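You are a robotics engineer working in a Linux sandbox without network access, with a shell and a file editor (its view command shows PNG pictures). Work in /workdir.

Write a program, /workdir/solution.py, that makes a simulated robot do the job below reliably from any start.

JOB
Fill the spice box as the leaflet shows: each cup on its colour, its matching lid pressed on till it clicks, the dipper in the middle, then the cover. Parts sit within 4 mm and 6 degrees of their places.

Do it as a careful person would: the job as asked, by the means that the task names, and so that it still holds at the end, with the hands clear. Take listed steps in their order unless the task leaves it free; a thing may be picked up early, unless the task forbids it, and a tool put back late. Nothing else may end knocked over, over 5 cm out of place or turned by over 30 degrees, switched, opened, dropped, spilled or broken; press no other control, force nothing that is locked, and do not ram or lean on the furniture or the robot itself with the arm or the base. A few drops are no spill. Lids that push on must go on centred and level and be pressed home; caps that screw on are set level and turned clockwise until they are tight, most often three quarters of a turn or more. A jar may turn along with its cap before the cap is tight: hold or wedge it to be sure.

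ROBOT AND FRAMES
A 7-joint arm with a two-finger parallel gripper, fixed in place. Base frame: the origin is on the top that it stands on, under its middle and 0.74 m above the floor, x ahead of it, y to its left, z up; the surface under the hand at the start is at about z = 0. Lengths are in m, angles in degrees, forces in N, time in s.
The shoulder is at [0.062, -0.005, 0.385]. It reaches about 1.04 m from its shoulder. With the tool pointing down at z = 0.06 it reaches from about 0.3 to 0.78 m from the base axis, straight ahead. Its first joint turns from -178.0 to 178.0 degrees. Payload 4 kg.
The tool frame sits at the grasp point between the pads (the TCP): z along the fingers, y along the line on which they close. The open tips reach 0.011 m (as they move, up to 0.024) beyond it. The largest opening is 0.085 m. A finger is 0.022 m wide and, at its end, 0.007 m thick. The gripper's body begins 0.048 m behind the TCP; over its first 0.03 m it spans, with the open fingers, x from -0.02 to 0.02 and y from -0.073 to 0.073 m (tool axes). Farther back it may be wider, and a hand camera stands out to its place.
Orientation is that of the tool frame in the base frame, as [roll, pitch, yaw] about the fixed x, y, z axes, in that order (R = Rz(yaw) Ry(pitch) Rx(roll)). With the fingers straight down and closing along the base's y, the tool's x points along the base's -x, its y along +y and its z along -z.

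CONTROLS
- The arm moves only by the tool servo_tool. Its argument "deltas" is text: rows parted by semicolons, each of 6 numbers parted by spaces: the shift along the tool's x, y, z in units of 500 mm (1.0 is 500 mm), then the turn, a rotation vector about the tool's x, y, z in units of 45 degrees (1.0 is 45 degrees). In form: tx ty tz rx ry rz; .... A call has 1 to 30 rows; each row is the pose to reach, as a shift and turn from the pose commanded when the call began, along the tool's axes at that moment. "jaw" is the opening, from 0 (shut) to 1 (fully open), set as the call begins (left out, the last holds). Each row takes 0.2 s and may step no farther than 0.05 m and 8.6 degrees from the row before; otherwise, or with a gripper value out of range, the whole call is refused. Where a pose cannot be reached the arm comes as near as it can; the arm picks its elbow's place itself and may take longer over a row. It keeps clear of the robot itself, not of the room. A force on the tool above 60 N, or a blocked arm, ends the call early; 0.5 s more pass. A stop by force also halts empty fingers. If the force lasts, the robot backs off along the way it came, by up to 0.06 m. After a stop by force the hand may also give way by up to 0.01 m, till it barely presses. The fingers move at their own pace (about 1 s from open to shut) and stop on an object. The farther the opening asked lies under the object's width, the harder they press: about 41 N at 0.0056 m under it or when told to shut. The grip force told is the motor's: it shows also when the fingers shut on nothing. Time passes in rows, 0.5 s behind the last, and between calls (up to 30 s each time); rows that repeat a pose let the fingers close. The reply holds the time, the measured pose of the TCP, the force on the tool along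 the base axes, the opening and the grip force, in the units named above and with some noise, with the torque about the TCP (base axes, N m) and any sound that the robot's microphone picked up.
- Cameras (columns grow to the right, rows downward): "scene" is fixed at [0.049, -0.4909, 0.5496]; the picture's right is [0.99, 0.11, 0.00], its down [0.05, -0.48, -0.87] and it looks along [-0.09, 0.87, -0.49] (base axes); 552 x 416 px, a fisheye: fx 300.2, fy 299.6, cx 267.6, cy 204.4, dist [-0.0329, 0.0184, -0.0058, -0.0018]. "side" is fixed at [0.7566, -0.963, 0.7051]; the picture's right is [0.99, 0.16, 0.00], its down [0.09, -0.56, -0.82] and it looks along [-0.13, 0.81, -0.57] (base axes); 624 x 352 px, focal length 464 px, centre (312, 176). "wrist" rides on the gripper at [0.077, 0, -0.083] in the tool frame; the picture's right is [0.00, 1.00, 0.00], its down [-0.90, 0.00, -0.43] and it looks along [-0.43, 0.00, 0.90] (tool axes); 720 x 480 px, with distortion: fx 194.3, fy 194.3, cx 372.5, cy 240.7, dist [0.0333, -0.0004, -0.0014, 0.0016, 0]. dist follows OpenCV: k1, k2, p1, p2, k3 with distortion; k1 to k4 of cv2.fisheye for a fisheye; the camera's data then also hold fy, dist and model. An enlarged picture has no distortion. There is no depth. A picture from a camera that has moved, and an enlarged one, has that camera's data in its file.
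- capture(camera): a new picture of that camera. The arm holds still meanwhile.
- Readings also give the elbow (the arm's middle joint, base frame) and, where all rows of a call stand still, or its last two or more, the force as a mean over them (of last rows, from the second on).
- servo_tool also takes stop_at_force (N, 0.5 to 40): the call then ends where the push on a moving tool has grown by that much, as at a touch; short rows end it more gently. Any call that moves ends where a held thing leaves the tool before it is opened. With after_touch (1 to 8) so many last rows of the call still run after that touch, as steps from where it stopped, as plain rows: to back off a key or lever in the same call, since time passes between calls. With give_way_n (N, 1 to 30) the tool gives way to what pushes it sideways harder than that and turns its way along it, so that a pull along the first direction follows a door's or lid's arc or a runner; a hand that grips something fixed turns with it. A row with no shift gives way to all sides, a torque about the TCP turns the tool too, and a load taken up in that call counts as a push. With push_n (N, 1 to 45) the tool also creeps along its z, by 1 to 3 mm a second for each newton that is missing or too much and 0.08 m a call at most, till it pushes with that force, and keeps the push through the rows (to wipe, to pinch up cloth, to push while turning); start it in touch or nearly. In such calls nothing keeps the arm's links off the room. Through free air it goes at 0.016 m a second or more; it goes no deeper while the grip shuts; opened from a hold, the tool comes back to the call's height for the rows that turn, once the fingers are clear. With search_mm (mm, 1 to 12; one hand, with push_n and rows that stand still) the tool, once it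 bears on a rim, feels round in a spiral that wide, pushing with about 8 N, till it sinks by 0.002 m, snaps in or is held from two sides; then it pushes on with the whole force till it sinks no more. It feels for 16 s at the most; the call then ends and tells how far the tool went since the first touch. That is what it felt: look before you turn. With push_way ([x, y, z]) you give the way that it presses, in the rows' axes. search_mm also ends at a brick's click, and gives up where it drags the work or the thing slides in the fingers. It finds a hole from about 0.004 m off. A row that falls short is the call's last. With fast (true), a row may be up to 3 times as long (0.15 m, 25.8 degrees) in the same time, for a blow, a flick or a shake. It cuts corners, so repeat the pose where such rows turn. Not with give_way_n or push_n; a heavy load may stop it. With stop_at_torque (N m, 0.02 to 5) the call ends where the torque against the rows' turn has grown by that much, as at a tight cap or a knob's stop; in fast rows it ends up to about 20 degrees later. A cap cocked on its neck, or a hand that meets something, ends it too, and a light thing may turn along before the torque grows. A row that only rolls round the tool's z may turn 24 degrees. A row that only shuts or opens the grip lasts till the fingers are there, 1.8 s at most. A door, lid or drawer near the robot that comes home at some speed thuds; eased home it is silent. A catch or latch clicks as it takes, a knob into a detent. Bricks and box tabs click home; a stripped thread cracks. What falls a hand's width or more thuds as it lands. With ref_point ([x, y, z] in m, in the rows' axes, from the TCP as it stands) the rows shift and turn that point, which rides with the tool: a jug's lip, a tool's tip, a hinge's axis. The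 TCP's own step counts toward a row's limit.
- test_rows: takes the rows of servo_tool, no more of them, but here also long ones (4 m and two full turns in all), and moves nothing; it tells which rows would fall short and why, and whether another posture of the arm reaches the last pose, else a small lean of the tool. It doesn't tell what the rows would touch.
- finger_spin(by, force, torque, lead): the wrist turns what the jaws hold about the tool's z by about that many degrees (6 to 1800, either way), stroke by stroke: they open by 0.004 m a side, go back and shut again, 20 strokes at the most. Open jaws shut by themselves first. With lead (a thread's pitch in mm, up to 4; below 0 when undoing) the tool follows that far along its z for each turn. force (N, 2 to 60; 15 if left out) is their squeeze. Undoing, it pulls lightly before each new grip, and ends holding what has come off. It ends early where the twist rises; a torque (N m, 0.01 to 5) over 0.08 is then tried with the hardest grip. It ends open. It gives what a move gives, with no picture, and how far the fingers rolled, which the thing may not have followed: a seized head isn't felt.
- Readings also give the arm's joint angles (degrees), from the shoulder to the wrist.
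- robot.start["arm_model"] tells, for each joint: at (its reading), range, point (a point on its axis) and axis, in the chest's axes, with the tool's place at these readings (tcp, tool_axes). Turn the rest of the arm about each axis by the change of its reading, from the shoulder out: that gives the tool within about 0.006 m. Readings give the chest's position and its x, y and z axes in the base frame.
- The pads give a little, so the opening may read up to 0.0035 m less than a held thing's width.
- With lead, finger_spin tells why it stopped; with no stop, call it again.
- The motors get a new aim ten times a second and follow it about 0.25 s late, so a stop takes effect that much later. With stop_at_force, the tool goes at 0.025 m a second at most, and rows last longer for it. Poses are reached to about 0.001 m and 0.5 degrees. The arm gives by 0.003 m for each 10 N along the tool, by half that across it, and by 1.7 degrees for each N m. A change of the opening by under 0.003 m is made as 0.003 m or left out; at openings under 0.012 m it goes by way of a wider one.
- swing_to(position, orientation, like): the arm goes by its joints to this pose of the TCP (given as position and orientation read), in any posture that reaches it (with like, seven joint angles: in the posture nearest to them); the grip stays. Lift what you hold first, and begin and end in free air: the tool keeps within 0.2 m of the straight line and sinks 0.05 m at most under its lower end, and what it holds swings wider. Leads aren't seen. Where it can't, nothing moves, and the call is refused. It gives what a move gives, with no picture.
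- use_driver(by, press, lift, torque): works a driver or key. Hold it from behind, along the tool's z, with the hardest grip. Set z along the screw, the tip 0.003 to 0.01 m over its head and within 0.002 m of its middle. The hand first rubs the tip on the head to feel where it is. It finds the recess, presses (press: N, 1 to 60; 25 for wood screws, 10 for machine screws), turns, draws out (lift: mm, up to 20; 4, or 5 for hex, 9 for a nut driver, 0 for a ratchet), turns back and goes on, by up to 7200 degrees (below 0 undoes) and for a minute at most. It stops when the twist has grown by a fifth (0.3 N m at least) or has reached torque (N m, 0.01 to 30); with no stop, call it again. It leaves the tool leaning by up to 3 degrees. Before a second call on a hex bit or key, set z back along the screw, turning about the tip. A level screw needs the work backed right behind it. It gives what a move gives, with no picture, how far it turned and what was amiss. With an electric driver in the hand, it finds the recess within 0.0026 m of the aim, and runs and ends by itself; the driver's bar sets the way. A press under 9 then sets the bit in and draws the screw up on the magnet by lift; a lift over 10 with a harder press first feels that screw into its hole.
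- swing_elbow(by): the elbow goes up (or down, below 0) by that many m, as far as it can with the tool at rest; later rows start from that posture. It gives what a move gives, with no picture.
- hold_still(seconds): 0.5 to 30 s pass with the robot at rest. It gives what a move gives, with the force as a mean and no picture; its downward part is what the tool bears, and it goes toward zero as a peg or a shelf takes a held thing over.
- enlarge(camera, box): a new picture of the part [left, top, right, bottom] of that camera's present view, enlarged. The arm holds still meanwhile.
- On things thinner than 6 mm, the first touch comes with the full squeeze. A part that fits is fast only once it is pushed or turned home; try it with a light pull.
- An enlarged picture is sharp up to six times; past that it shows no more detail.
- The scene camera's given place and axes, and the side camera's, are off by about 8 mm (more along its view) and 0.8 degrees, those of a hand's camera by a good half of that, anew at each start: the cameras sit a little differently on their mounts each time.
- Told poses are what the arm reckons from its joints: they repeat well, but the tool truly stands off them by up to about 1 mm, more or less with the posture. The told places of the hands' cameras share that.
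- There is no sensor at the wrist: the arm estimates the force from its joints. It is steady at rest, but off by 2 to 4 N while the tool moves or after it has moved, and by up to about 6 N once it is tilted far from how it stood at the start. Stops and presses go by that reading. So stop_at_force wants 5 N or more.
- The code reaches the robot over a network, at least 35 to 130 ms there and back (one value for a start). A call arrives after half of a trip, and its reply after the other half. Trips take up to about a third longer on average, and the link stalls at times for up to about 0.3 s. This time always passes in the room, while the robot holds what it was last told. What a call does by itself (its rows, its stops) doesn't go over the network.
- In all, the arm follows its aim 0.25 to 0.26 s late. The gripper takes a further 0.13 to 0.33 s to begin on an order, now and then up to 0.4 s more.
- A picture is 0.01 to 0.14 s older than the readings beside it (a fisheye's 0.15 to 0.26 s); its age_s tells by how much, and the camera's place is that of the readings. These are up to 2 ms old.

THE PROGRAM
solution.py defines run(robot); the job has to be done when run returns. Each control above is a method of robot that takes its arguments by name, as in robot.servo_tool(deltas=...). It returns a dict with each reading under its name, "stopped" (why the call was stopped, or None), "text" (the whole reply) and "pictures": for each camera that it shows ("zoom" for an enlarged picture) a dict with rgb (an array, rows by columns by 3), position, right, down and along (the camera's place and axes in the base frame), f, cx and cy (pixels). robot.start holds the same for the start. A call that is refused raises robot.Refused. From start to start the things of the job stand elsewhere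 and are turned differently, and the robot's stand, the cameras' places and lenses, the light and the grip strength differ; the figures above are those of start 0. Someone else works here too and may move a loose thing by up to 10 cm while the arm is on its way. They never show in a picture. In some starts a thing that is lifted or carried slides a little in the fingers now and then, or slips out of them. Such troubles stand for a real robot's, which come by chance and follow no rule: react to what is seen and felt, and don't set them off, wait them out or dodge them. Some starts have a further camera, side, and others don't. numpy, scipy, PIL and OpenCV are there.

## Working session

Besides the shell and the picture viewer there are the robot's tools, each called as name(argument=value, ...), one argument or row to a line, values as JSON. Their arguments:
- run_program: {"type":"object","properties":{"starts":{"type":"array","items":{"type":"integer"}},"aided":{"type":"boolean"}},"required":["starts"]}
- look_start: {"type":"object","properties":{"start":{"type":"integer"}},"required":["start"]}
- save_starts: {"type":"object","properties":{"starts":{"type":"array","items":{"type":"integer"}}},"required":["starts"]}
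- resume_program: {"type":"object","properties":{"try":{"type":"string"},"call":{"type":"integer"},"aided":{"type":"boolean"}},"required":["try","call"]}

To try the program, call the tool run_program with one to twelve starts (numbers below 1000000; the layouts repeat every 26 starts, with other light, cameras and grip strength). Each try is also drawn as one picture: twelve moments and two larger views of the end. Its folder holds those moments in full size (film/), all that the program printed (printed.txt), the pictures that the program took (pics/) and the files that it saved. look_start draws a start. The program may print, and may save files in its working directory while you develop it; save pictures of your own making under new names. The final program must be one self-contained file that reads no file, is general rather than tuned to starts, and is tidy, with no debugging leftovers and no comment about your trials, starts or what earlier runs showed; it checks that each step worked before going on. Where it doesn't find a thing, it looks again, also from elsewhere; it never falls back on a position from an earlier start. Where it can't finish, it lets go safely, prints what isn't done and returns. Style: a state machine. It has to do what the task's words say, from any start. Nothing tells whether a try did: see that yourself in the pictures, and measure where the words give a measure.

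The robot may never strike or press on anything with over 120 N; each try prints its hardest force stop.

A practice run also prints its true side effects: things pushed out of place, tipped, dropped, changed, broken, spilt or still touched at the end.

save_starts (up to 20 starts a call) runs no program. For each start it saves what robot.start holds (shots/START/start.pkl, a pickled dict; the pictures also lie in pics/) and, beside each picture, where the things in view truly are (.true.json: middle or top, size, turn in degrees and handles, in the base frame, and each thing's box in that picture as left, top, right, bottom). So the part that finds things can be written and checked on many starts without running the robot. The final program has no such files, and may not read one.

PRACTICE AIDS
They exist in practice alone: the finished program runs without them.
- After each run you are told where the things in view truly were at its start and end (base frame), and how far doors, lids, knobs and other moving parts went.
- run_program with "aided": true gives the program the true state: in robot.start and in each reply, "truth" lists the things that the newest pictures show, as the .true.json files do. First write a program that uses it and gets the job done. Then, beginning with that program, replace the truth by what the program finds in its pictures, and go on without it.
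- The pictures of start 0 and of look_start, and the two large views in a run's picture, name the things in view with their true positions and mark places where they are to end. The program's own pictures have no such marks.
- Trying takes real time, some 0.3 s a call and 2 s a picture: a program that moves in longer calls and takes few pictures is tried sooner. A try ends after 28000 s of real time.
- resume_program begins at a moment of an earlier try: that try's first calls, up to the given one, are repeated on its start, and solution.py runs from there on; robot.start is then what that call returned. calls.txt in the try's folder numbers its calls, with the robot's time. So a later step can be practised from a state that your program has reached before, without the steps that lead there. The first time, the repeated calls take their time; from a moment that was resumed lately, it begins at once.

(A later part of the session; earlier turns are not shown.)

View /workdir/v/wrist0.png

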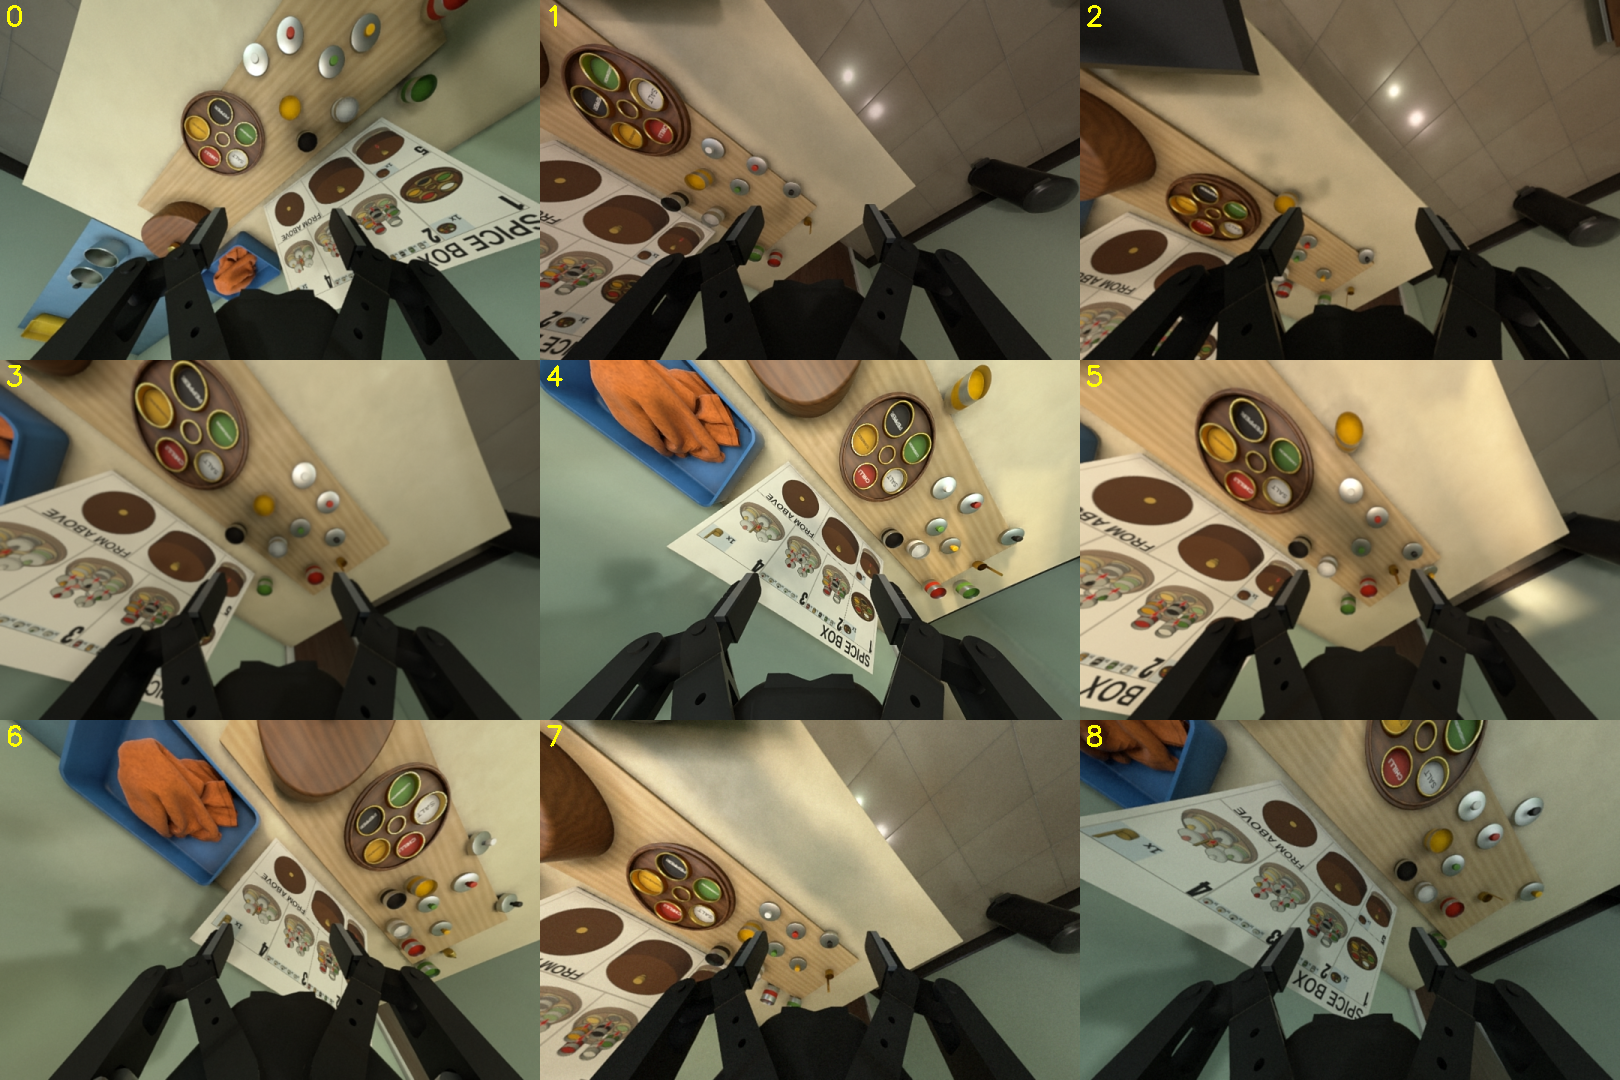

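```bash
cd /workdir; cat > lay.py <<'E'
import json,pickle,glob
import numpy as np
for s in range(26):
    th={}
    for f in glob.glob(f'shots/{s}/pics/*.true.json'):
        for t in json.load(open(f))['things']: th[t['name']]=t
    d=pickle.load(open(f'shots/{s}/start.pkl','rb'))
    print('---',s,d['position'],list(d['pictures']),len(th))
    for n,t in th.items():
        if 'size' not in t: print('   ??',t); continue
        c=t['centre']; r=np.hypot(c[0],c[1])
        if t['tilt'] or r>0.78 or r<0.29 or n in('spice box','spice box cover','spice box leaflet','pale work board'):
          print('   %-18s %s r=%.3f yaw %s tilt %s z %s %s'%(n,c,r,t['yaw'],t['tilt'],t['foot_top_z'],{k:v for k,v in t.items() if k not in('name','centre','size','yaw','foot_top_z','box','tilt')} or ''))
E
python3 lay.py > lay.txt; cat lay.txt
```

```text
--- 0 [0.5405, -0.0548, 0.333] ['scene', 'wrist', 'side'] 15
   spice box          [0.532, -0.201, 0.024] r=0.569 yaw -132.0 tilt 0 z [0.012, 0.036] 
   spice box cover    [0.844, -0.371, 0.062] r=0.922 yaw 133.0 tilt 0 z [0.012, 0.111] 
   black knobbed lid  [0.215, 0.03, 0.025] r=0.217 yaw -71.0 tilt 0 z [0.012, 0.038] 
   spice box leaflet  [0.692, 0.112, 0.133] r=0.701 yaw -48.0 tilt 0 z [0.0, 0.265] 
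   pale work board    [0.547, -0.12, 0.006] r=0.560 yaw -45.0 tilt 0 z [0.0, 0.012] 
--- 1 [0.3737, 0.3533, 0.3135] ['scene', 'wrist', 'side'] 13
   spice box          [0.296, -0.054, 0.024] r=0.301 yaw -46.0 tilt 0 z [0.012, 0.036] 
   chilli cup         [0.803, 0.187, 0.021] r=0.824 yaw 43.0 tilt 0 z [0.0, 0.042] 
   spice box cover    [0.163, -0.264, 0.062] r=0.310 yaw 45.0 tilt 0 z [0.012, 0.111] 
--- 2 [0.238, 0.3695, 0.2682] ['scene', 'wrist', 'side'] 13
   spice box          [0.414, -0.014, 0.024] r=0.414 yaw -135.0 tilt 0 z [0.012, 0.036] 
   turmeric cup       [0.381, 0.18, 0.027] r=0.421 yaw -112.0 tilt 18 z [-0.003, 0.058] 
   cardamom cup       [0.825, 0.234, 0.033] r=0.858 yaw -8.0 tilt 0 z [0.012, 0.054] 
   brass dipper       [0.809, 0.334, 0.03] r=0.875 yaw -84.0 tilt 0 z [0.0, 0.06] 
   spice box cover    [0.233, -0.194, 0.062] r=0.303 yaw 45.0 tilt 0 z [0.012, 0.111] 
   black knobbed lid  [0.604, 0.392, 0.021] r=0.720 yaw -141.0 tilt 19 z [-0.001, 0.043] 
--- 3 [0.5116, 0.1228, 0.3014] ['scene', 'wrist', 'side'] 15
   spice box          [0.367, -0.047, 0.024] r=0.370 yaw -141.0 tilt 0 z [0.012, 0.036] 
   spice box cover    [0.186, -0.255, 0.062] r=0.316 yaw -59.0 tilt 0 z [0.012, 0.111] 
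   yellow knobbed lid [0.784, 0.35, 0.013] r=0.859 yaw -36.0 tilt 0 z [0.0, 0.026] 
   pale work board    [0.424, 0.025, 0.006] r=0.425 yaw -134.0 tilt 0 z [0.0, 0.012] 
   spice box leaflet  [0.651, -0.174, 0.133] r=0.674 yaw -135.0 tilt 0 z [0.0, 0.265] 
--- 4 [0.5134, -0.1774, 0.3499] ['scene', 'wrist', 'side'] 15
   spice box          [0.406, -0.022, 0.024] r=0.407 yaw -135.0 tilt 0 z [0.012, 0.036] 
   chilli cup         [0.804, 0.216, 0.033] r=0.833 yaw -63.0 tilt 0 z [0.012, 0.054] 
   turmeric cup       [0.304, 0.107, 0.027] r=0.322 yaw -129.0 tilt 17 z [-0.001, 0.055] 
   cardamom cup       [0.813, 0.332, 0.021] r=0.878 yaw 171.0 tilt 0 z [0.0, 0.042] 
   brass dipper       [0.714, 0.333, 0.042] r=0.788 yaw 99.0 tilt 0 z [0.012, 0.072] 
   spice box cover    [0.227, -0.204, 0.062] r=0.305 yaw 45.0 tilt 0 z [0.012, 0.111] 
   spice box leaflet  [0.633, -0.175, 0.133] r=0.657 yaw -135.0 tilt 0 z [0.0, 0.265] 
   pale work board    [0.437, 0.01, 0.006] r=0.437 yaw -135.0 tilt 0 z [0.0, 0.012] 
--- 5 [0.5098, 0.1887, 0.2765] ['scene', 'wrist', 'side'] 15
   spice box          [0.414, -0.013, 0.024] r=0.414 yaw -135.0 tilt 0 z [0.012, 0.036] 
   turmeric cup       [0.367, 0.17, 0.027] r=0.404 yaw -45.0 tilt 17 z [0.0, 0.055] 
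   cardamom cup       [0.82, 0.152, 0.021] r=0.834 yaw -138.0 tilt 0 z [0.0, 0.042] 
   spice box cover    [0.171, -0.272, 0.062] r=0.321 yaw 56.0 tilt 0 z [0.012, 0.111] 
   yellow knobbed lid [0.7, 0.393, 0.021] r=0.803 yaw 127.0 tilt 18 z [-0.001, 0.043] 
   pale work board    [0.445, 0.018, 0.006] r=0.445 yaw -135.0 tilt 0 z [0.0, 0.012] 
   spice box leaflet  [0.62, -0.175, 0.133] r=0.644 yaw -137.0 tilt 0 z [0.0, 0.265] 
--- 6 [0.4764, -0.2615, 0.3193] ['scene', 'wrist', 'side'] 16
   spice box          [0.389, 0.0, 0.024] r=0.389 yaw -44.0 tilt 0 z [0.012, 0.036] 
   cardamom cup       [0.853, 0.267, 0.021] r=0.894 yaw -22.0 tilt 0 z [0.0, 0.042] 
   brass dipper       [0.8, 0.333, 0.014] r=0.867 yaw 131.0 tilt 88 z [-0.007, 0.035] 
   spice box cover    [0.234, -0.193, 0.062] r=0.303 yaw 45.0 tilt 0 z [0.012, 0.111] 
   black knobbed lid  [0.593, 0.382, 0.021] r=0.705 yaw 126.0 tilt 19 z [-0.001, 0.044] 
   white knobbed lid  [0.432, 0.22, 0.021] r=0.485 yaw 32.0 tilt 19 z [-0.002, 0.045] 
   spice box leaflet  [0.627, -0.189, 0.133] r=0.655 yaw -134.0 tilt 0 z [0.0, 0.265] 
   ?? {'name': 'orange t-shirt', 'centre': [0.338, -0.482, 0.036], 'corners': [[0.3, -0.381, 0.006], [0.318, -0.602, 0.008], [0.374, -0.589, 0.008], [0.388, -0.365, 0.012]], 'top_z': 0.115, 'own_corners': [[0.398, -0.535, 0.005], [0.341, -0.489, 0.005], [0.373, -0.377, 0.005], [0.323, -0.575, 0.005]], 'lies_open': 0.2, 'neck': [0.295, -0.406, 0.009], 'box': [211, 191, 327, 271]}
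--- 7 [0.3385, 0.2719, 0.253] ['scene', 'wrist', 'side'] 14
   spice box          [0.387, -0.037, 0.024] r=0.389 yaw -134.0 tilt 0 z [0.012, 0.036] 
   chilli cup         [0.76, 0.107, 0.027] r=0.767 yaw 112.0 tilt 16 z [-0.002, 0.056] 
   cardamom cup       [0.821, 0.183, 0.028] r=0.841 yaw -175.0 tilt 21 z [-0.004, 0.06] 
   spice box cover    [0.208, -0.219, 0.062] r=0.302 yaw 46.0 tilt 0 z [0.012, 0.111] 
   pale work board    [0.418, -0.005, 0.006] r=0.418 yaw -134.0 tilt 0 z [0.0, 0.012] 
--- 8 [0.5279, -0.1291, 0.3192] ['scene', 'wrist', 'side'] 16
   spice box          [0.306, -0.008, 0.024] r=0.306 yaw -138.0 tilt 0 z [0.012, 0.036] 
   cardamom cup       [0.78, 0.123, 0.021] r=0.790 yaw 126.0 tilt 0 z [0.0, 0.042] 
   spice box cover    [0.155, -0.322, 0.062] r=0.357 yaw 47.0 tilt 0 z [0.012, 0.111] 
   spice box leaflet  [0.577, -0.223, 0.133] r=0.619 yaw -137.0 tilt 0 z [0.0, 0.265] 
   pale work board    [0.387, -0.037, 0.006] r=0.389 yaw -135.0 tilt 0 z [0.0, 0.012] 
   ?? {'name': 'light switch rocker', 'centre': [0.852, -0.116, 0.553], 'handles': [[0.852, -0.117, 0.533]], 'moves': 'turns', 'axis': [-0.71, -0.71, 0.0], 'pivot': [0.853, -0.117, 0.553], 'now': 7.0, 'shut_open': [-7.0, 7.0], 'box': [225, -125, 237, -117]}
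--- 9 [0.5327, -0.0852, 0.3402] ['scene', 'wrist', 'side'] 14
   spice box          [0.277, -0.334, 0.024] r=0.434 yaw 88.0 tilt 0 z [0.012, 0.036] 
   chilli cup         [0.784, -0.348, 0.021] r=0.858 yaw -88.0 tilt 0 z [0.0, 0.042] 
   cardamom cup       [0.646, -0.48, 0.021] r=0.805 yaw -29.0 tilt 0 z [0.0, 0.042] 
   spice box cover    [0.028, -0.302, 0.062] r=0.303 yaw 0.0 tilt 0 z [0.012, 0.111] 
   white knobbed lid  [0.403, -0.149, 0.021] r=0.430 yaw 97.0 tilt 19 z [-0.001, 0.043] 
   pale work board    [0.328, -0.302, 0.006] r=0.446 yaw 180.0 tilt 0 z [0.0, 0.012] 
--- 10 [-0.0722, 0.4464, 0.2707] ['scene', 'wrist', 'side'] 13
   spice box          [0.285, 0.191, 0.024] r=0.343 yaw -91.0 tilt 0 z [0.012, 0.036] 
   brass dipper       [0.23, 0.721, 0.015] r=0.757 yaw 89.0 tilt 87 z [-0.001, 0.03] 
   spice box cover    [0.283, -0.151, 0.062] r=0.321 yaw -47.0 tilt 0 z [0.012, 0.111] 
   black knobbed lid  [0.137, 0.567, 0.021] r=0.583 yaw 125.0 tilt 18 z [-0.004, 0.046] 
--- 11 [0.4821, -0.251, 0.3547] ['scene', 'wrist', 'side'] 15
   spice box          [0.378, -0.049, 0.024] r=0.381 yaw -135.0 tilt 0 z [0.012, 0.036] 
   chilli cup         [0.804, 0.143, 0.021] r=0.817 yaw -78.0 tilt 0 z [0.0, 0.042] 
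   cardamom cup       [0.772, 0.228, 0.033] r=0.805 yaw 160.0 tilt 0 z [0.012, 0.054] 
   spice box cover    [0.198, -0.229, 0.062] r=0.303 yaw 45.0 tilt 0 z [0.012, 0.111] 
   spice box leaflet  [0.589, -0.208, 0.133] r=0.625 yaw -137.0 tilt 0 z [0.0, 0.265] 
   pale work board    [0.41, -0.017, 0.006] r=0.410 yaw -135.0 tilt 0 z [0.0, 0.012] 
--- 12 [0.4325, 0.2916, 0.305] ['scene', 'wrist', 'side'] 14
   spice box          [0.404, -0.023, 0.024] r=0.405 yaw -135.0 tilt 0 z [0.012, 0.036] 
   chilli cup         [0.854, 0.158, 0.021] r=0.868 yaw -160.0 tilt 0 z [0.0, 0.042] 
   cardamom cup       [0.797, 0.239, 0.033] r=0.832 yaw -10.0 tilt 0 z [0.012, 0.054] 
   spice box cover    [0.224, -0.203, 0.062] r=0.302 yaw 45.0 tilt 0 z [0.012, 0.111] 
   pale work board    [0.436, 0.009, 0.006] r=0.436 yaw -135.0 tilt 0 z [0.0, 0.012] 
--- 13 [0.4886, -0.238, 0.3501] ['scene', 'wrist', 'side'] 15
   spice box          [0.378, -0.049, 0.024] r=0.381 yaw -135.0 tilt 0 z [0.012, 0.036] 
   cardamom cup       [0.817, 0.235, 0.021] r=0.850 yaw -14.0 tilt 0 z [0.0, 0.042] 
   brass dipper       [0.755, 0.285, 0.03] r=0.807 yaw 63.0 tilt 0 z [0.0, 0.06] 
   spice box cover    [0.198, -0.229, 0.062] r=0.303 yaw 45.0 tilt 0 z [0.012, 0.111] 
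   black knobbed lid  [0.522, 0.315, 0.02] r=0.610 yaw -22.0 tilt 17 z [-0.002, 0.043] 
   spice box leaflet  [0.602, -0.208, 0.133] r=0.637 yaw -135.0 tilt 0 z [0.0, 0.265] 
   pale work board    [0.41, -0.017, 0.006] r=0.410 yaw -135.0 tilt 0 z [0.0, 0.012] 
--- 14 [0.2812, 0.3639, 0.352] ['scene', 'wrist', 'side'] 15
   spice box          [0.286, 0.196, 0.024] r=0.347 yaw -91.0 tilt 0 z [0.012, 0.036] 
   spice box cover    [0.281, -0.059, 0.062] r=0.287 yaw 89.0 tilt 0 z [0.012, 0.111] 
   white knobbed lid  [0.143, 0.361, 0.023] r=0.388 yaw 35.0 tilt 25 z [-0.005, 0.051] 
   pale work board    [0.287, 0.241, 0.006] r=0.375 yaw -91.0 tilt 0 z [0.0, 0.012] 
   spice box leaflet  [0.572, 0.199, 0.133] r=0.606 yaw -93.0 tilt 0 z [0.0, 0.265] 
--- 15 [0.393, 0.1471, 0.3491] ['scene', 'wrist', 'side'] 15
   spice box          [0.283, 0.199, 0.024] r=0.346 yaw -92.0 tilt 0 z [0.012, 0.036] 
   chilli cup         [0.482, 0.621, 0.021] r=0.786 yaw 64.0 tilt 0 z [0.0, 0.042] 
   brass dipper       [0.252, 0.731, 0.008] r=0.773 yaw 21.0 tilt 113 z [-0.022, 0.038] 
   spice box cover    [0.276, -0.055, 0.062] r=0.281 yaw 88.0 tilt 0 z [0.012, 0.111] 
   spice box leaflet  [0.569, 0.239, 0.133] r=0.617 yaw -92.0 tilt 0 z [0.0, 0.265] 
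   pale work board    [0.284, 0.244, 0.006] r=0.374 yaw -92.0 tilt 0 z [0.0, 0.012] 
--- 16 [0.5401, 0.0629, 0.3395] ['scene', 'wrist', 'side'] 16
   spice box          [0.349, -0.067, 0.024] r=0.355 yaw 57.0 tilt 0 z [0.012, 0.036] 
   chilli cup         [0.826, 0.148, 0.021] r=0.839 yaw 102.0 tilt 0 z [0.0, 0.042] 
   cardamom cup       [0.802, 0.243, 0.021] r=0.838 yaw 112.0 tilt 0 z [0.0, 0.042] 
   brass dipper       [0.711, 0.329, 0.03] r=0.783 yaw -11.0 tilt 0 z [0.0, 0.06] 
   spice box cover    [0.175, -0.293, 0.062] r=0.341 yaw 128.0 tilt 0 z [0.012, 0.111] 
   spice box leaflet  [0.643, -0.17, 0.133] r=0.665 yaw -135.0 tilt 0 z [0.0, 0.265] 
   pale work board    [0.41, -0.017, 0.006] r=0.410 yaw -135.0 tilt 0 z [0.0, 0.012] 
   ?? {'name': 'light switch rocker', 'centre': [0.887, -0.081, 0.553], 'handles': [[0.888, -0.082, 0.533]], 'moves': 'turns', 'axis': [-0.71, -0.71, 0.0], 'pivot': [0.888, -0.082, 0.553], 'now': 7.0, 'shut_open': [-7.0, 7.0], 'box': [308, -76, 316, -58]}
--- 17 [0.2715, 0.3706, 0.3571] ['scene', 'wrist', 'side'] 13
   spice box          [0.366, -0.045, 0.024] r=0.369 yaw 134.0 tilt 0 z [0.012, 0.036] 
   chilli cup         [0.8, 0.243, 0.021] r=0.836 yaw -133.0 tilt 0 z [0.0, 0.042] 
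   cardamom cup       [0.793, 0.129, 0.021] r=0.803 yaw 104.0 tilt 0 z [0.0, 0.042] 
   spice box cover    [0.198, -0.229, 0.062] r=0.303 yaw 45.0 tilt 0 z [0.012, 0.111] 
   white knobbed lid  [0.39, 0.174, 0.022] r=0.427 yaw 105.0 tilt 21 z [-0.004, 0.048] 
--- 18 [0.4318, 0.1401, 0.289] ['scene', 'wrist', 'side'] 15
   spice box          [0.386, 0.015, 0.024] r=0.386 yaw -40.0 tilt 0 z [0.012, 0.036] 
   chilli cup         [0.777, 0.126, 0.027] r=0.787 yaw 97.0 tilt 17 z [-0.003, 0.058] 
   cardamom cup       [0.839, 0.265, 0.027] r=0.880 yaw -60.0 tilt 17 z [-0.002, 0.056] 
   brass dipper       [0.771, 0.379, 0.015] r=0.859 yaw 57.0 tilt 87 z [-0.001, 0.03] 
   spice box cover    [0.234, -0.196, 0.062] r=0.305 yaw 46.0 tilt 0 z [0.012, 0.111] 
   pale work board    [0.444, 0.019, 0.006] r=0.444 yaw -134.0 tilt 0 z [0.0, 0.012] 
   spice box leaflet  [0.61, -0.202, 0.133] r=0.643 yaw -132.0 tilt 0 z [0.0, 0.265] 
--- 19 [0.0222, 0.4859, 0.2511] ['scene', 'wrist', 'side'] 14
   spice box          [0.302, 0.283, 0.024] r=0.414 yaw -90.0 tilt 0 z [0.012, 0.036] 
   cardamom cup       [0.436, 0.744, 0.033] r=0.862 yaw -70.0 tilt 0 z [0.012, 0.054] 
   spice box cover    [0.302, 0.028, 0.062] r=0.303 yaw 90.0 tilt 0 z [0.012, 0.111] 
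   yellow knobbed lid [0.288, 0.792, 0.013] r=0.843 yaw -10.0 tilt 0 z [0.0, 0.026] 
   black knobbed lid  [0.148, 0.642, 0.021] r=0.659 yaw -66.0 tilt 18 z [-0.003, 0.045] 
   white knobbed lid  [0.148, 0.34, 0.021] r=0.371 yaw 169.0 tilt 18 z [-0.002, 0.043] 
   pale work board    [0.302, 0.328, 0.006] r=0.446 yaw -90.0 tilt 0 z [0.0, 0.012] 
--- 20 [0.3843, 0.327, 0.3201] ['scene', 'wrist', 'side'] 13
   spice box          [0.327, -0.035, 0.024] r=0.329 yaw 117.0 tilt 0 z [0.012, 0.036] 
   chilli cup         [0.819, 0.228, 0.021] r=0.850 yaw 17.0 tilt 0 z [0.0, 0.042] 
   spice box cover    [0.146, -0.295, 0.062] r=0.329 yaw 96.0 tilt 0 z [0.012, 0.111] 
   black knobbed lid  [0.526, 0.333, 0.019] r=0.623 yaw 20.0 tilt 14 z [-0.002, 0.04] 
--- 21 [0.4676, -0.276, 0.3349] ['scene', 'wrist', 'side'] 16
   spice box          [0.311, 0.021, 0.024] r=0.312 yaw 55.0 tilt 0 z [0.012, 0.036] 
   cardamom cup       [0.808, 0.187, 0.033] r=0.829 yaw -87.0 tilt 0 z [0.012, 0.054] 
   brass dipper       [0.767, 0.314, 0.014] r=0.829 yaw -42.0 tilt 88 z [-0.007, 0.035] 
   spice box cover    [0.198, -0.229, 0.062] r=0.303 yaw 45.0 tilt 0 z [0.012, 0.111] 
   yellow knobbed lid [0.701, 0.35, 0.013] r=0.784 yaw -55.0 tilt 0 z [0.0, 0.026] 
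   spice box leaflet  [0.605, -0.212, 0.133] r=0.641 yaw -133.0 tilt 0 z [0.0, 0.265] 
   ?? {'name': 'orange t-shirt', 'centre': [0.303, -0.517, 0.036], 'corners': [[0.265, -0.416, 0.006], [0.283, -0.637, 0.008], [0.339, -0.624, 0.008], [0.353, -0.4, 0.012]], 'top_z': 0.115, 'own_corners': [[0.362, -0.57, 0.005], [0.305, -0.525, 0.005], [0.338, -0.413, 0.005], [0.287, -0.61, 0.005]], 'lies_open': 0.2, 'neck': [0.26, -0.442, 0.009], 'box': [331, 356, 424, 460]}
   pale work board    [0.41, -0.017, 0.006] r=0.410 yaw -135.0 tilt 0 z [0.0, 0.012] 
--- 22 [0.4592, 0.0291, 0.3606] ['scene', 'wrist', 'side'] 15
   spice box          [0.396, 0.001, 0.024] r=0.396 yaw 30.0 tilt 0 z [0.012, 0.036] 
   cardamom cup       [0.805, 0.148, 0.027] r=0.818 yaw 48.0 tilt 17 z [-0.001, 0.055] 
   brass dipper       [0.785, 0.321, 0.03] r=0.848 yaw 119.0 tilt 0 z [0.0, 0.06] 
   spice box cover    [0.233, -0.194, 0.062] r=0.303 yaw 45.0 tilt 0 z [0.012, 0.111] 
   white knobbed lid  [0.447, 0.226, 0.023] r=0.501 yaw 144.0 tilt 25 z [-0.002, 0.048] 
   pale work board    [0.445, 0.018, 0.006] r=0.445 yaw -135.0 tilt 0 z [0.0, 0.012] 
   spice box leaflet  [0.633, -0.174, 0.133] r=0.656 yaw -137.0 tilt 0 z [0.0, 0.265] 
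--- 23 [0.3868, 0.3825, 0.3225] ['scene', 'wrist', 'side'] 16
   spice box          [0.285, 0.263, 0.024] r=0.388 yaw -90.0 tilt 0 z [0.012, 0.036] 
   cardamom cup       [0.39, 0.722, 0.033] r=0.821 yaw -27.0 tilt 0 z [0.012, 0.054] 
   brass dipper       [0.291, 0.807, 0.03] r=0.858 yaw -140.0 tilt 0 z [0.0, 0.06] 
   spice box cover    [0.291, -0.078, 0.062] r=0.301 yaw 136.0 tilt 0 z [0.012, 0.111] 
   black knobbed lid  [0.138, 0.696, 0.022] r=0.710 yaw 8.0 tilt 22 z [-0.001, 0.046] 
   spice box leaflet  [0.575, 0.359, 0.133] r=0.678 yaw -90.0 tilt 0 z [0.0, 0.265] 
   pale work board    [0.285, 0.308, 0.006] r=0.420 yaw -90.0 tilt 0 z [0.0, 0.012] 
   ?? {'name': 'light switch rocker', 'centre': [0.684, 0.62, 0.553], 'handles': [[0.685, 0.62, 0.533]], 'moves': 'turns', 'axis': [0.0, -1.0, 0.0], 'pivot': [0.686, 0.62, 0.553], 'now': 7.0, 'shut_open': [-7.0, 7.0], 'box': [50, 68, 66, 87]}
--- 24 [0.4617, -0.2297, 0.3526] ['scene', 'wrist', 'side'] 15
   spice box          [0.319, -0.067, 0.024] r=0.326 yaw 149.0 tilt 0 z [0.012, 0.036] 
   chilli cup         [0.736, 0.084, 0.028] r=0.741 yaw 134.0 tilt 19 z [-0.001, 0.056] 
   cardamom cup       [0.767, 0.196, 0.027] r=0.792 yaw 52.0 tilt 17 z [-0.001, 0.055] 
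   spice box cover    [0.163, -0.264, 0.062] r=0.310 yaw 45.0 tilt 0 z [0.012, 0.111] 
   spice box leaflet  [0.575, -0.229, 0.133] r=0.619 yaw -136.0 tilt 0 z [0.0, 0.265] 
   pale work board    [0.375, -0.052, 0.006] r=0.379 yaw -135.0 tilt 0 z [0.0, 0.012] 
--- 25 [0.3965, -0.2826, 0.2968] ['scene', 'wrist', 'side'] 16
   spice box          [0.33, -0.055, 0.024] r=0.335 yaw -40.0 tilt 0 z [0.012, 0.036] 
   cardamom cup       [0.782, 0.11, 0.021] r=0.790 yaw 171.0 tilt 0 z [0.0, 0.042] 
   brass dipper       [0.685, 0.324, 0.015] r=0.758 yaw 53.0 tilt 87 z [-0.001, 0.03] 
   spice box cover    [0.152, -0.245, 0.062] r=0.288 yaw 43.0 tilt 0 z [0.012, 0.111] 
   spice box leaflet  [0.597, -0.207, 0.133] r=0.632 yaw -134.0 tilt 0 z [0.0, 0.265] 
   pale work board    [0.371, -0.039, 0.006] r=0.373 yaw -137.0 tilt 0 z [0.0, 0.012] 
   ?? {'name': 'orange t-shirt', 'centre': [0.268, -0.553, 0.036], 'corners': [[0.229, -0.452, 0.006], [0.247, -0.673, 0.008], [0.304, -0.66, 0.008], [0.317, -0.436, 0.012]], 'top_z': 0.115, 'own_corners': [[0.327, -0.605, 0.005], [0.27, -0.56, 0.005], [0.302, -0.448, 0.005], [0.252, -0.646, 0.005]], 'lies_open': 0.2, 'neck': [0.224, -0.477, 0.009], 'box': [156, 160, 191, 194]}
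```

look_start(
  start=15,
)

```text
clock: 0.0
position: [0.393, 0.1471, 0.3491]
orientation: [-180.0, 0.0, -180.0]
force: [0.0, 0.0, 0.0]
torque: [0.0, 0.0, 0.0]
opening: 0.0852
grasp_force: 0.1
joint angles: [-16.1, 17.8, -51.0, 103.7, 15.2, 65.6, 140.1]
elbow: [0.1771, -0.042, 0.787]
chest position: [0.0, 0.0001, 0.385]
chest axes: [[1.0, 0.0004, 0.0], [-0.0004, 1.0, 0.0], [0.0, 0.0, 1.0]]
pictures: runs/003_start15/pics/000_scene.png, runs/003_start15/pics/000_wrist.png, runs/003_start15/pics/000_side.png
```

View /workdir/v/side0.png

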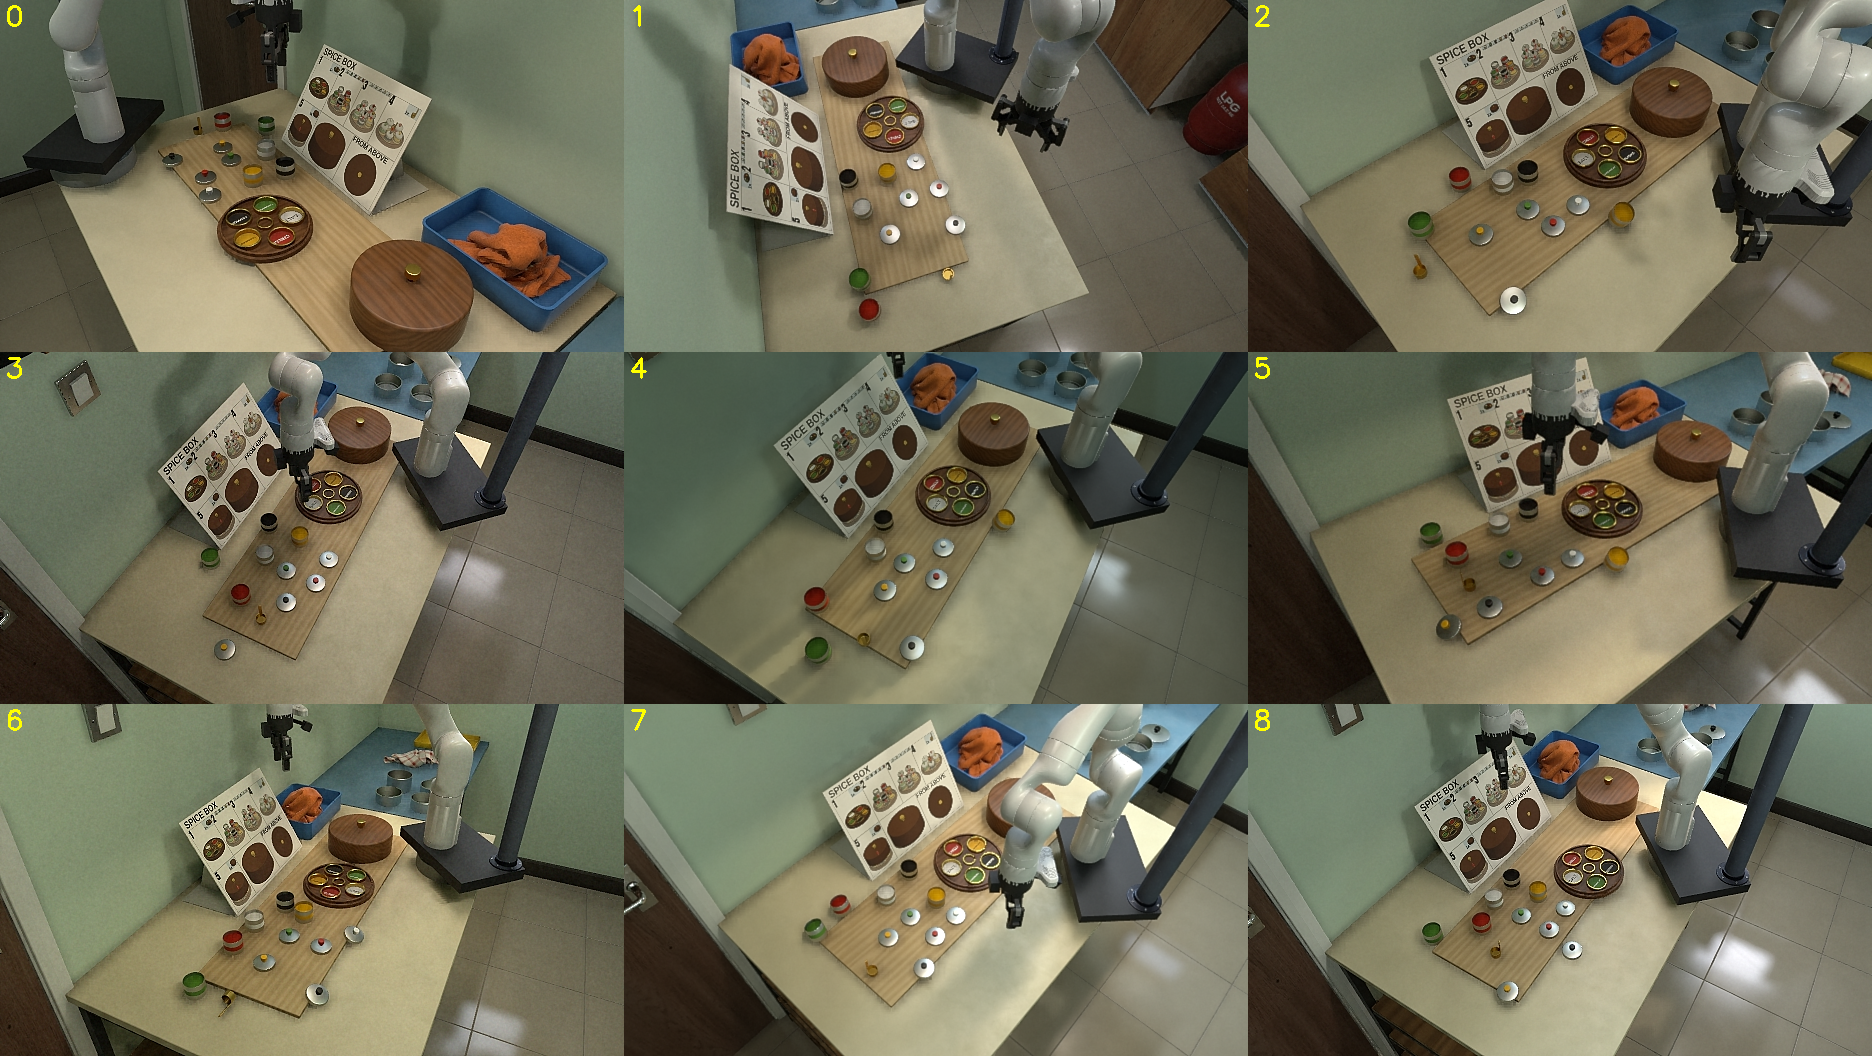

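```bash
cd /workdir; python3 -c "
import cv2,numpy as np
ims=[cv2.imread(f'shots/{s}/pics/000_side.png') for s in (15,10,18,25)]
ims=[cv2.resize(i,None,fx=1.5,fy=1.5,interpolation=cv2.INTER_CUBIC) for i in ims]
cv2.imwrite('v/a.png',np.vstack([np.hstack(ims[:2]),np.hstack(ims[2:])]))
"
```

```text
(no output)
```

View /workdir/v/a.png

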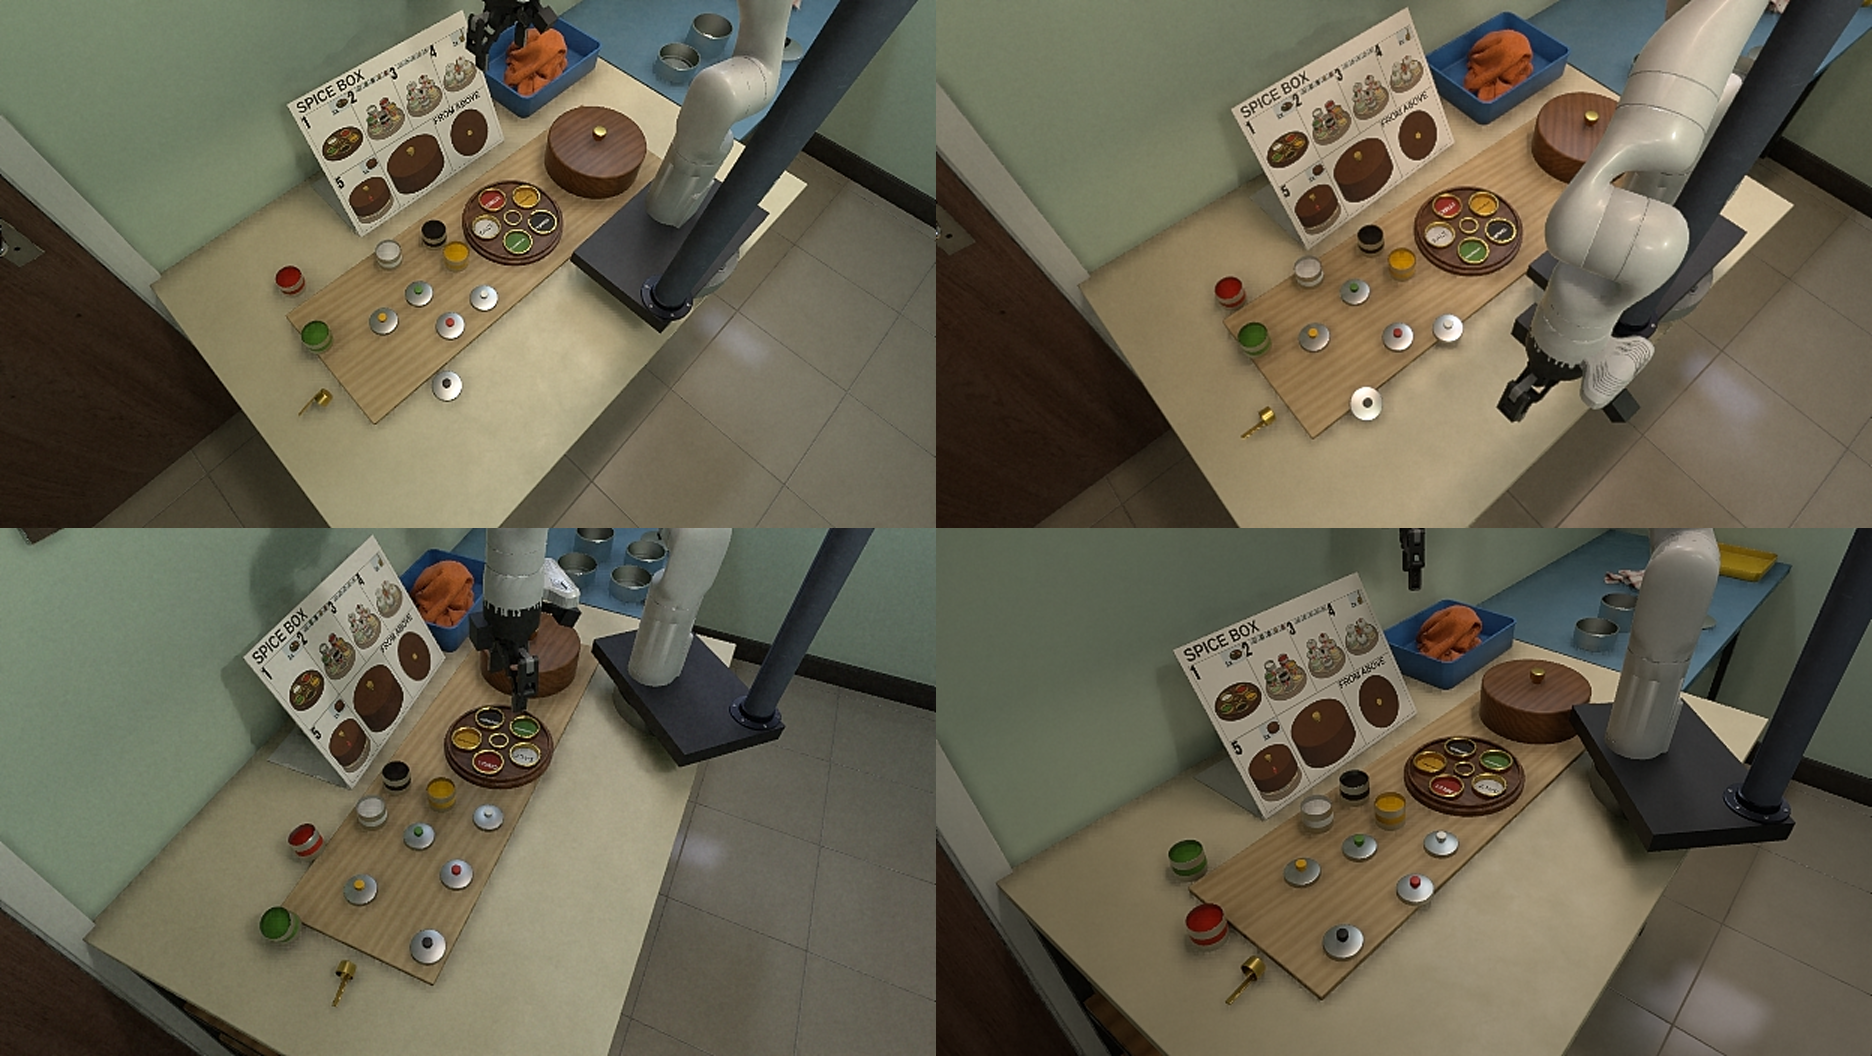

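View /workdir/v/scene0.png

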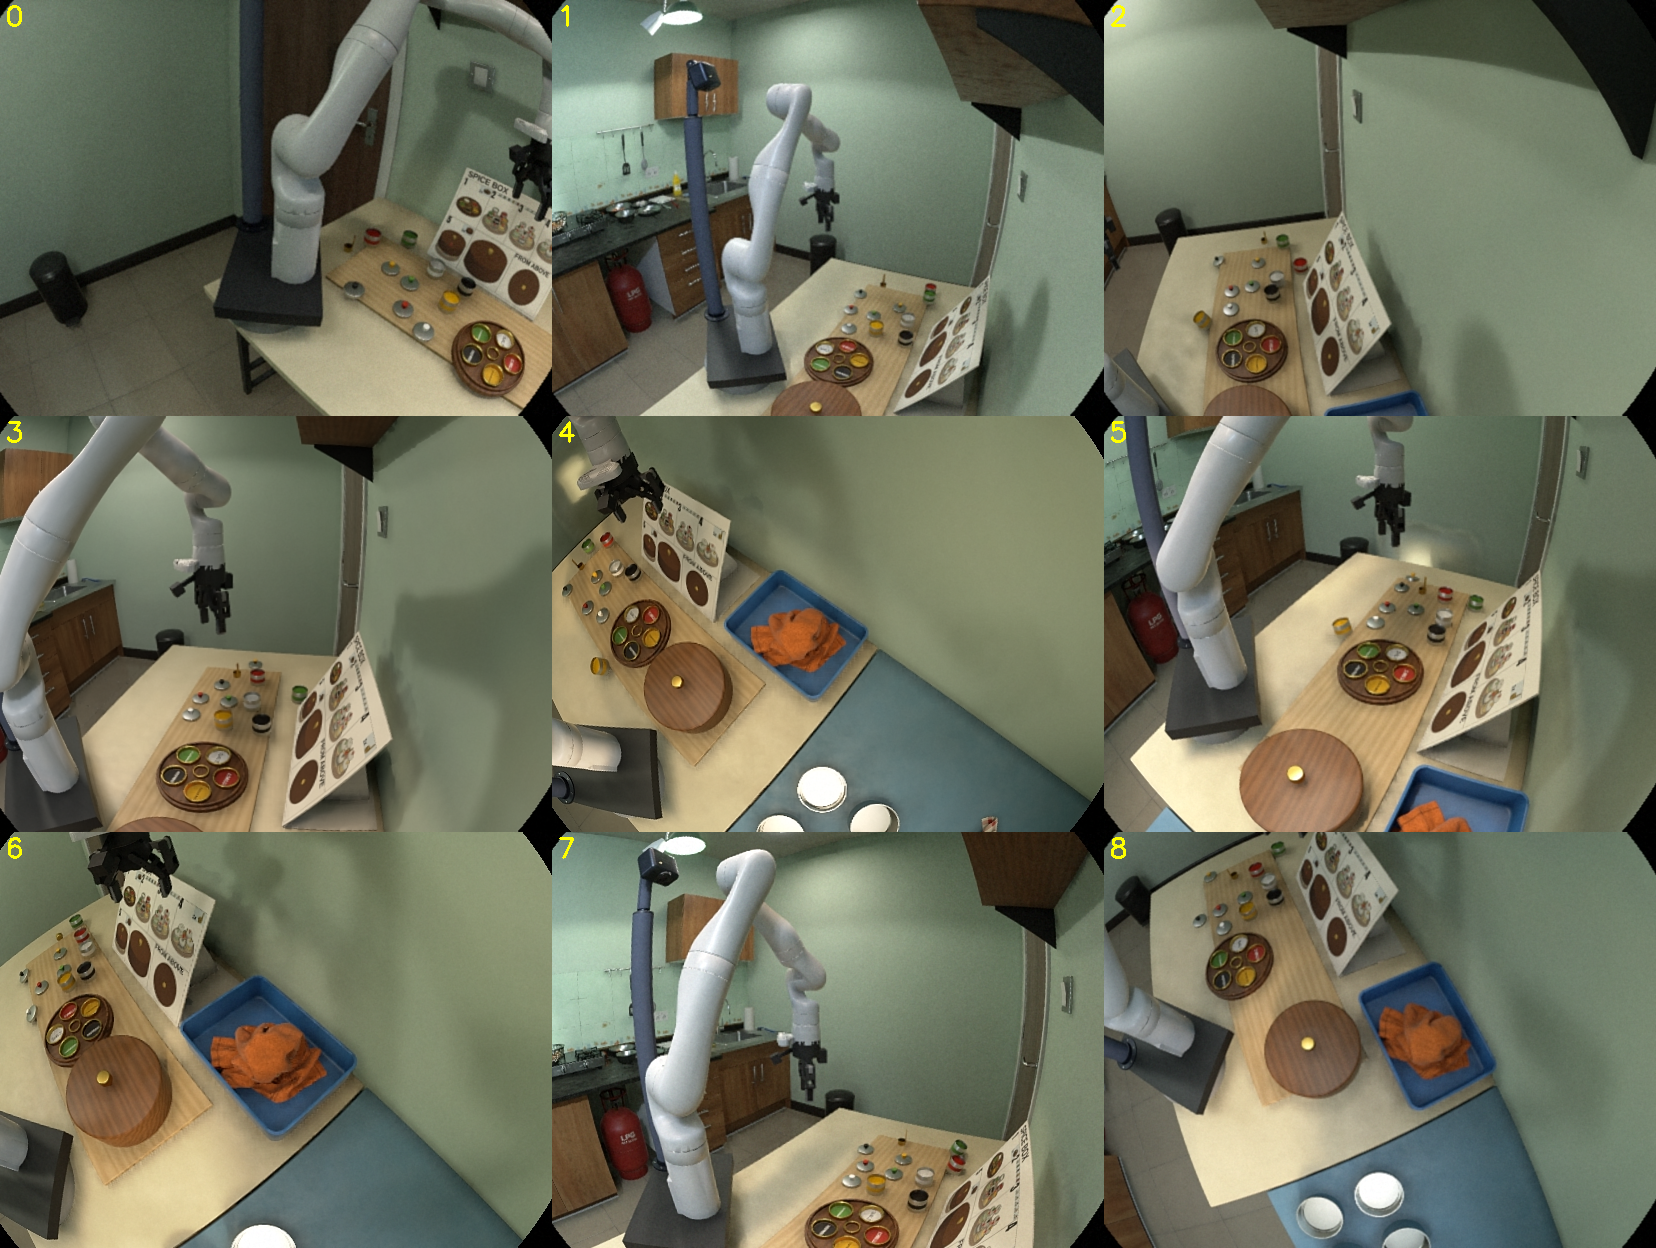

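```bash
cd /workdir; cat > lib0.py <<'E'
import numpy as np, cv2, pickle
from scipy.spatial.transform import Rotation as Rot

def pose(r):
    return np.array(r['position'],float), Rot.from_euler('xyz',r['orientation'],degrees=True).as_matrix()
def down(yaw, tilt=0.0):
    """tool x points along azimuth yaw; tilt leans the fingers toward tool x"""
    a=np.radians(yaw); t=np.radians(tilt)
    h=np.array([np.cos(a),np.sin(a),0]); up=np.array([0,0,1.])
    x=h*np.cos(t)+up*np.sin(t); z=h*np.sin(t)-up*np.cos(t)
    return np.column_stack([x,np.cross(z,x),z])
class Arm:
    def __init__(s,robot):
        s.robot=robot; s.r=robot.start
    @property
    def p(s): return pose(s.r)[0]
    @property
    def R(s): return pose(s.r)[1]
    def rows(s,p,R,step=0.04,rstep=7.5,n=None):
        p0,R0=pose(s.r)
        d=R0.T@(np.array(p)-p0); w=Rot.from_matrix(R0.T@R).as_rotvec()
        n=n or max(1,int(np.ceil(max(np.linalg.norm(d)/step,np.degrees(np.linalg.norm(w))/rstep))))
        return [np.r_[d*k/n/0.5,np.degrees(w)*k/n/45] for k in range(1,n+1)]
    def go(s,p,R=None,step=0.04,hold=1,**kw):
        R=s.R if R is None else R
        while True:
            rows=s.rows(p,R,step)
            last=len(rows)+hold<=30
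            rows=rows+[rows[-1]]*hold if last else rows[:min(28,len(rows)-1)]
            s.r=s.robot.servo_tool(deltas='; '.join(' '.join('%.5f'%v for v in r) for r in rows),**kw)
            if last or s.r['stopped']: break
        if s.r['stopped']: print('STOPPED',s.r['stopped'])
        return s.r
    def jaw(s,w):
        s.r=s.robot.servo_tool(deltas='0 0 0 0 0 0',jaw=float(np.clip(w/0.085,0,1))); return s.r
    def swing(s,p,R,like=None):
        kw={} if like is None else dict(like=list(map(float,like)))
        s.r=s.robot.swing_to(position=[float(v) for v in p],orientation=[float(v) for v in Rot.from_matrix(R).as_euler('xyz',degrees=True)],**kw); return s.r
def project(pic,P):
    P=np.atleast_2d(P)-pic['position']
    x=P@pic['right']/(P@pic['along']); y=P@pic['down']/(P@pic['along'])
    if pic.get('dist') is not None:
        k1,k2,p1,p2,k3=pic['dist']; r2=x*x+y*y; g=1+k1*r2+k2*r2**2+k3*r2**3
        x,y=x*g+2*p1*x*y+p2*(r2+2*x*x), y*g+p1*(r2+2*y*y)+2*p2*x*y
    return np.c_[pic['f']*x+pic['cx'],pic.get('fy',pic['f'])*y+pic['cy']]
def zoom_on(robot,pic,P,rad):
    c=project(pic,P)[0]; d=np.linalg.norm(np.array(P)-pic['position']); h=pic['f']*rad/d*1.2
    box=[int(max(0,c[0]-h*1.5)),int(max(0,c[1]-h)),int(min(720,c[0]+h*1.5)),int(min(480,c[1]+h))]
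    r=robot.enlarge(camera='wrist',box=box); return r,box
E
cat > solution.py <<'E'
import sys; sys.path.insert(0,'/workdir')
from lib0 import *
import os,time
def run(robot):
    print(os.getcwd(), [m for m in dir(robot) if not m.startswith('_')])
    A=Arm(robot); T={t['name']:t for t in robot.start['truth']['things']} if isinstance(robot.start['truth'],dict) else {t['name']:t for t in robot.start['truth']}
    print(list(T))
    log=[]
    def shot(*things):
        r=robot.capture(camera='wrist'); pic=r['pictures']['wrist']; log.append(r)
        for P,rad in things:
            z,box=zoom_on(robot,pic,P,rad); log.append(z)
            print(box,{k:(v.shape if k=='rgb' else v) for k,v in z['pictures']['zoom'].items()})
    r=A.go(A.p+[0,0.1,0.0]); print(r['text'],r.keys(),list(r.get('pictures',{})))
    r=A.swing([0.45,0.0,0.3],down(0),like=[0,30,0,85,0,65,0]); print(r['text'])
    shot((T['spice box leaflet']['centre'],0.15),(T['spice box']['centre'],0.11))
    r=A.go([0.42,-0.0,0.2],down(-45,25)); print(r['text'])
    shot((T['spice box leaflet']['centre'],0.15),(T['spice box']['centre'],0.11))
    r=A.go([0.55,0.2,0.12],down(45,0)); print(r['text'])
    shot((T['salt cup']['centre'],0.04),(T['yellow knobbed lid']['centre'],0.04),(T['brass dipper']['centre'],0.04),(T['pepper cup']['centre'],0.04))
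    pickle.dump(log,open('log.pkl','wb'))
E
```

```text
(no output)
```

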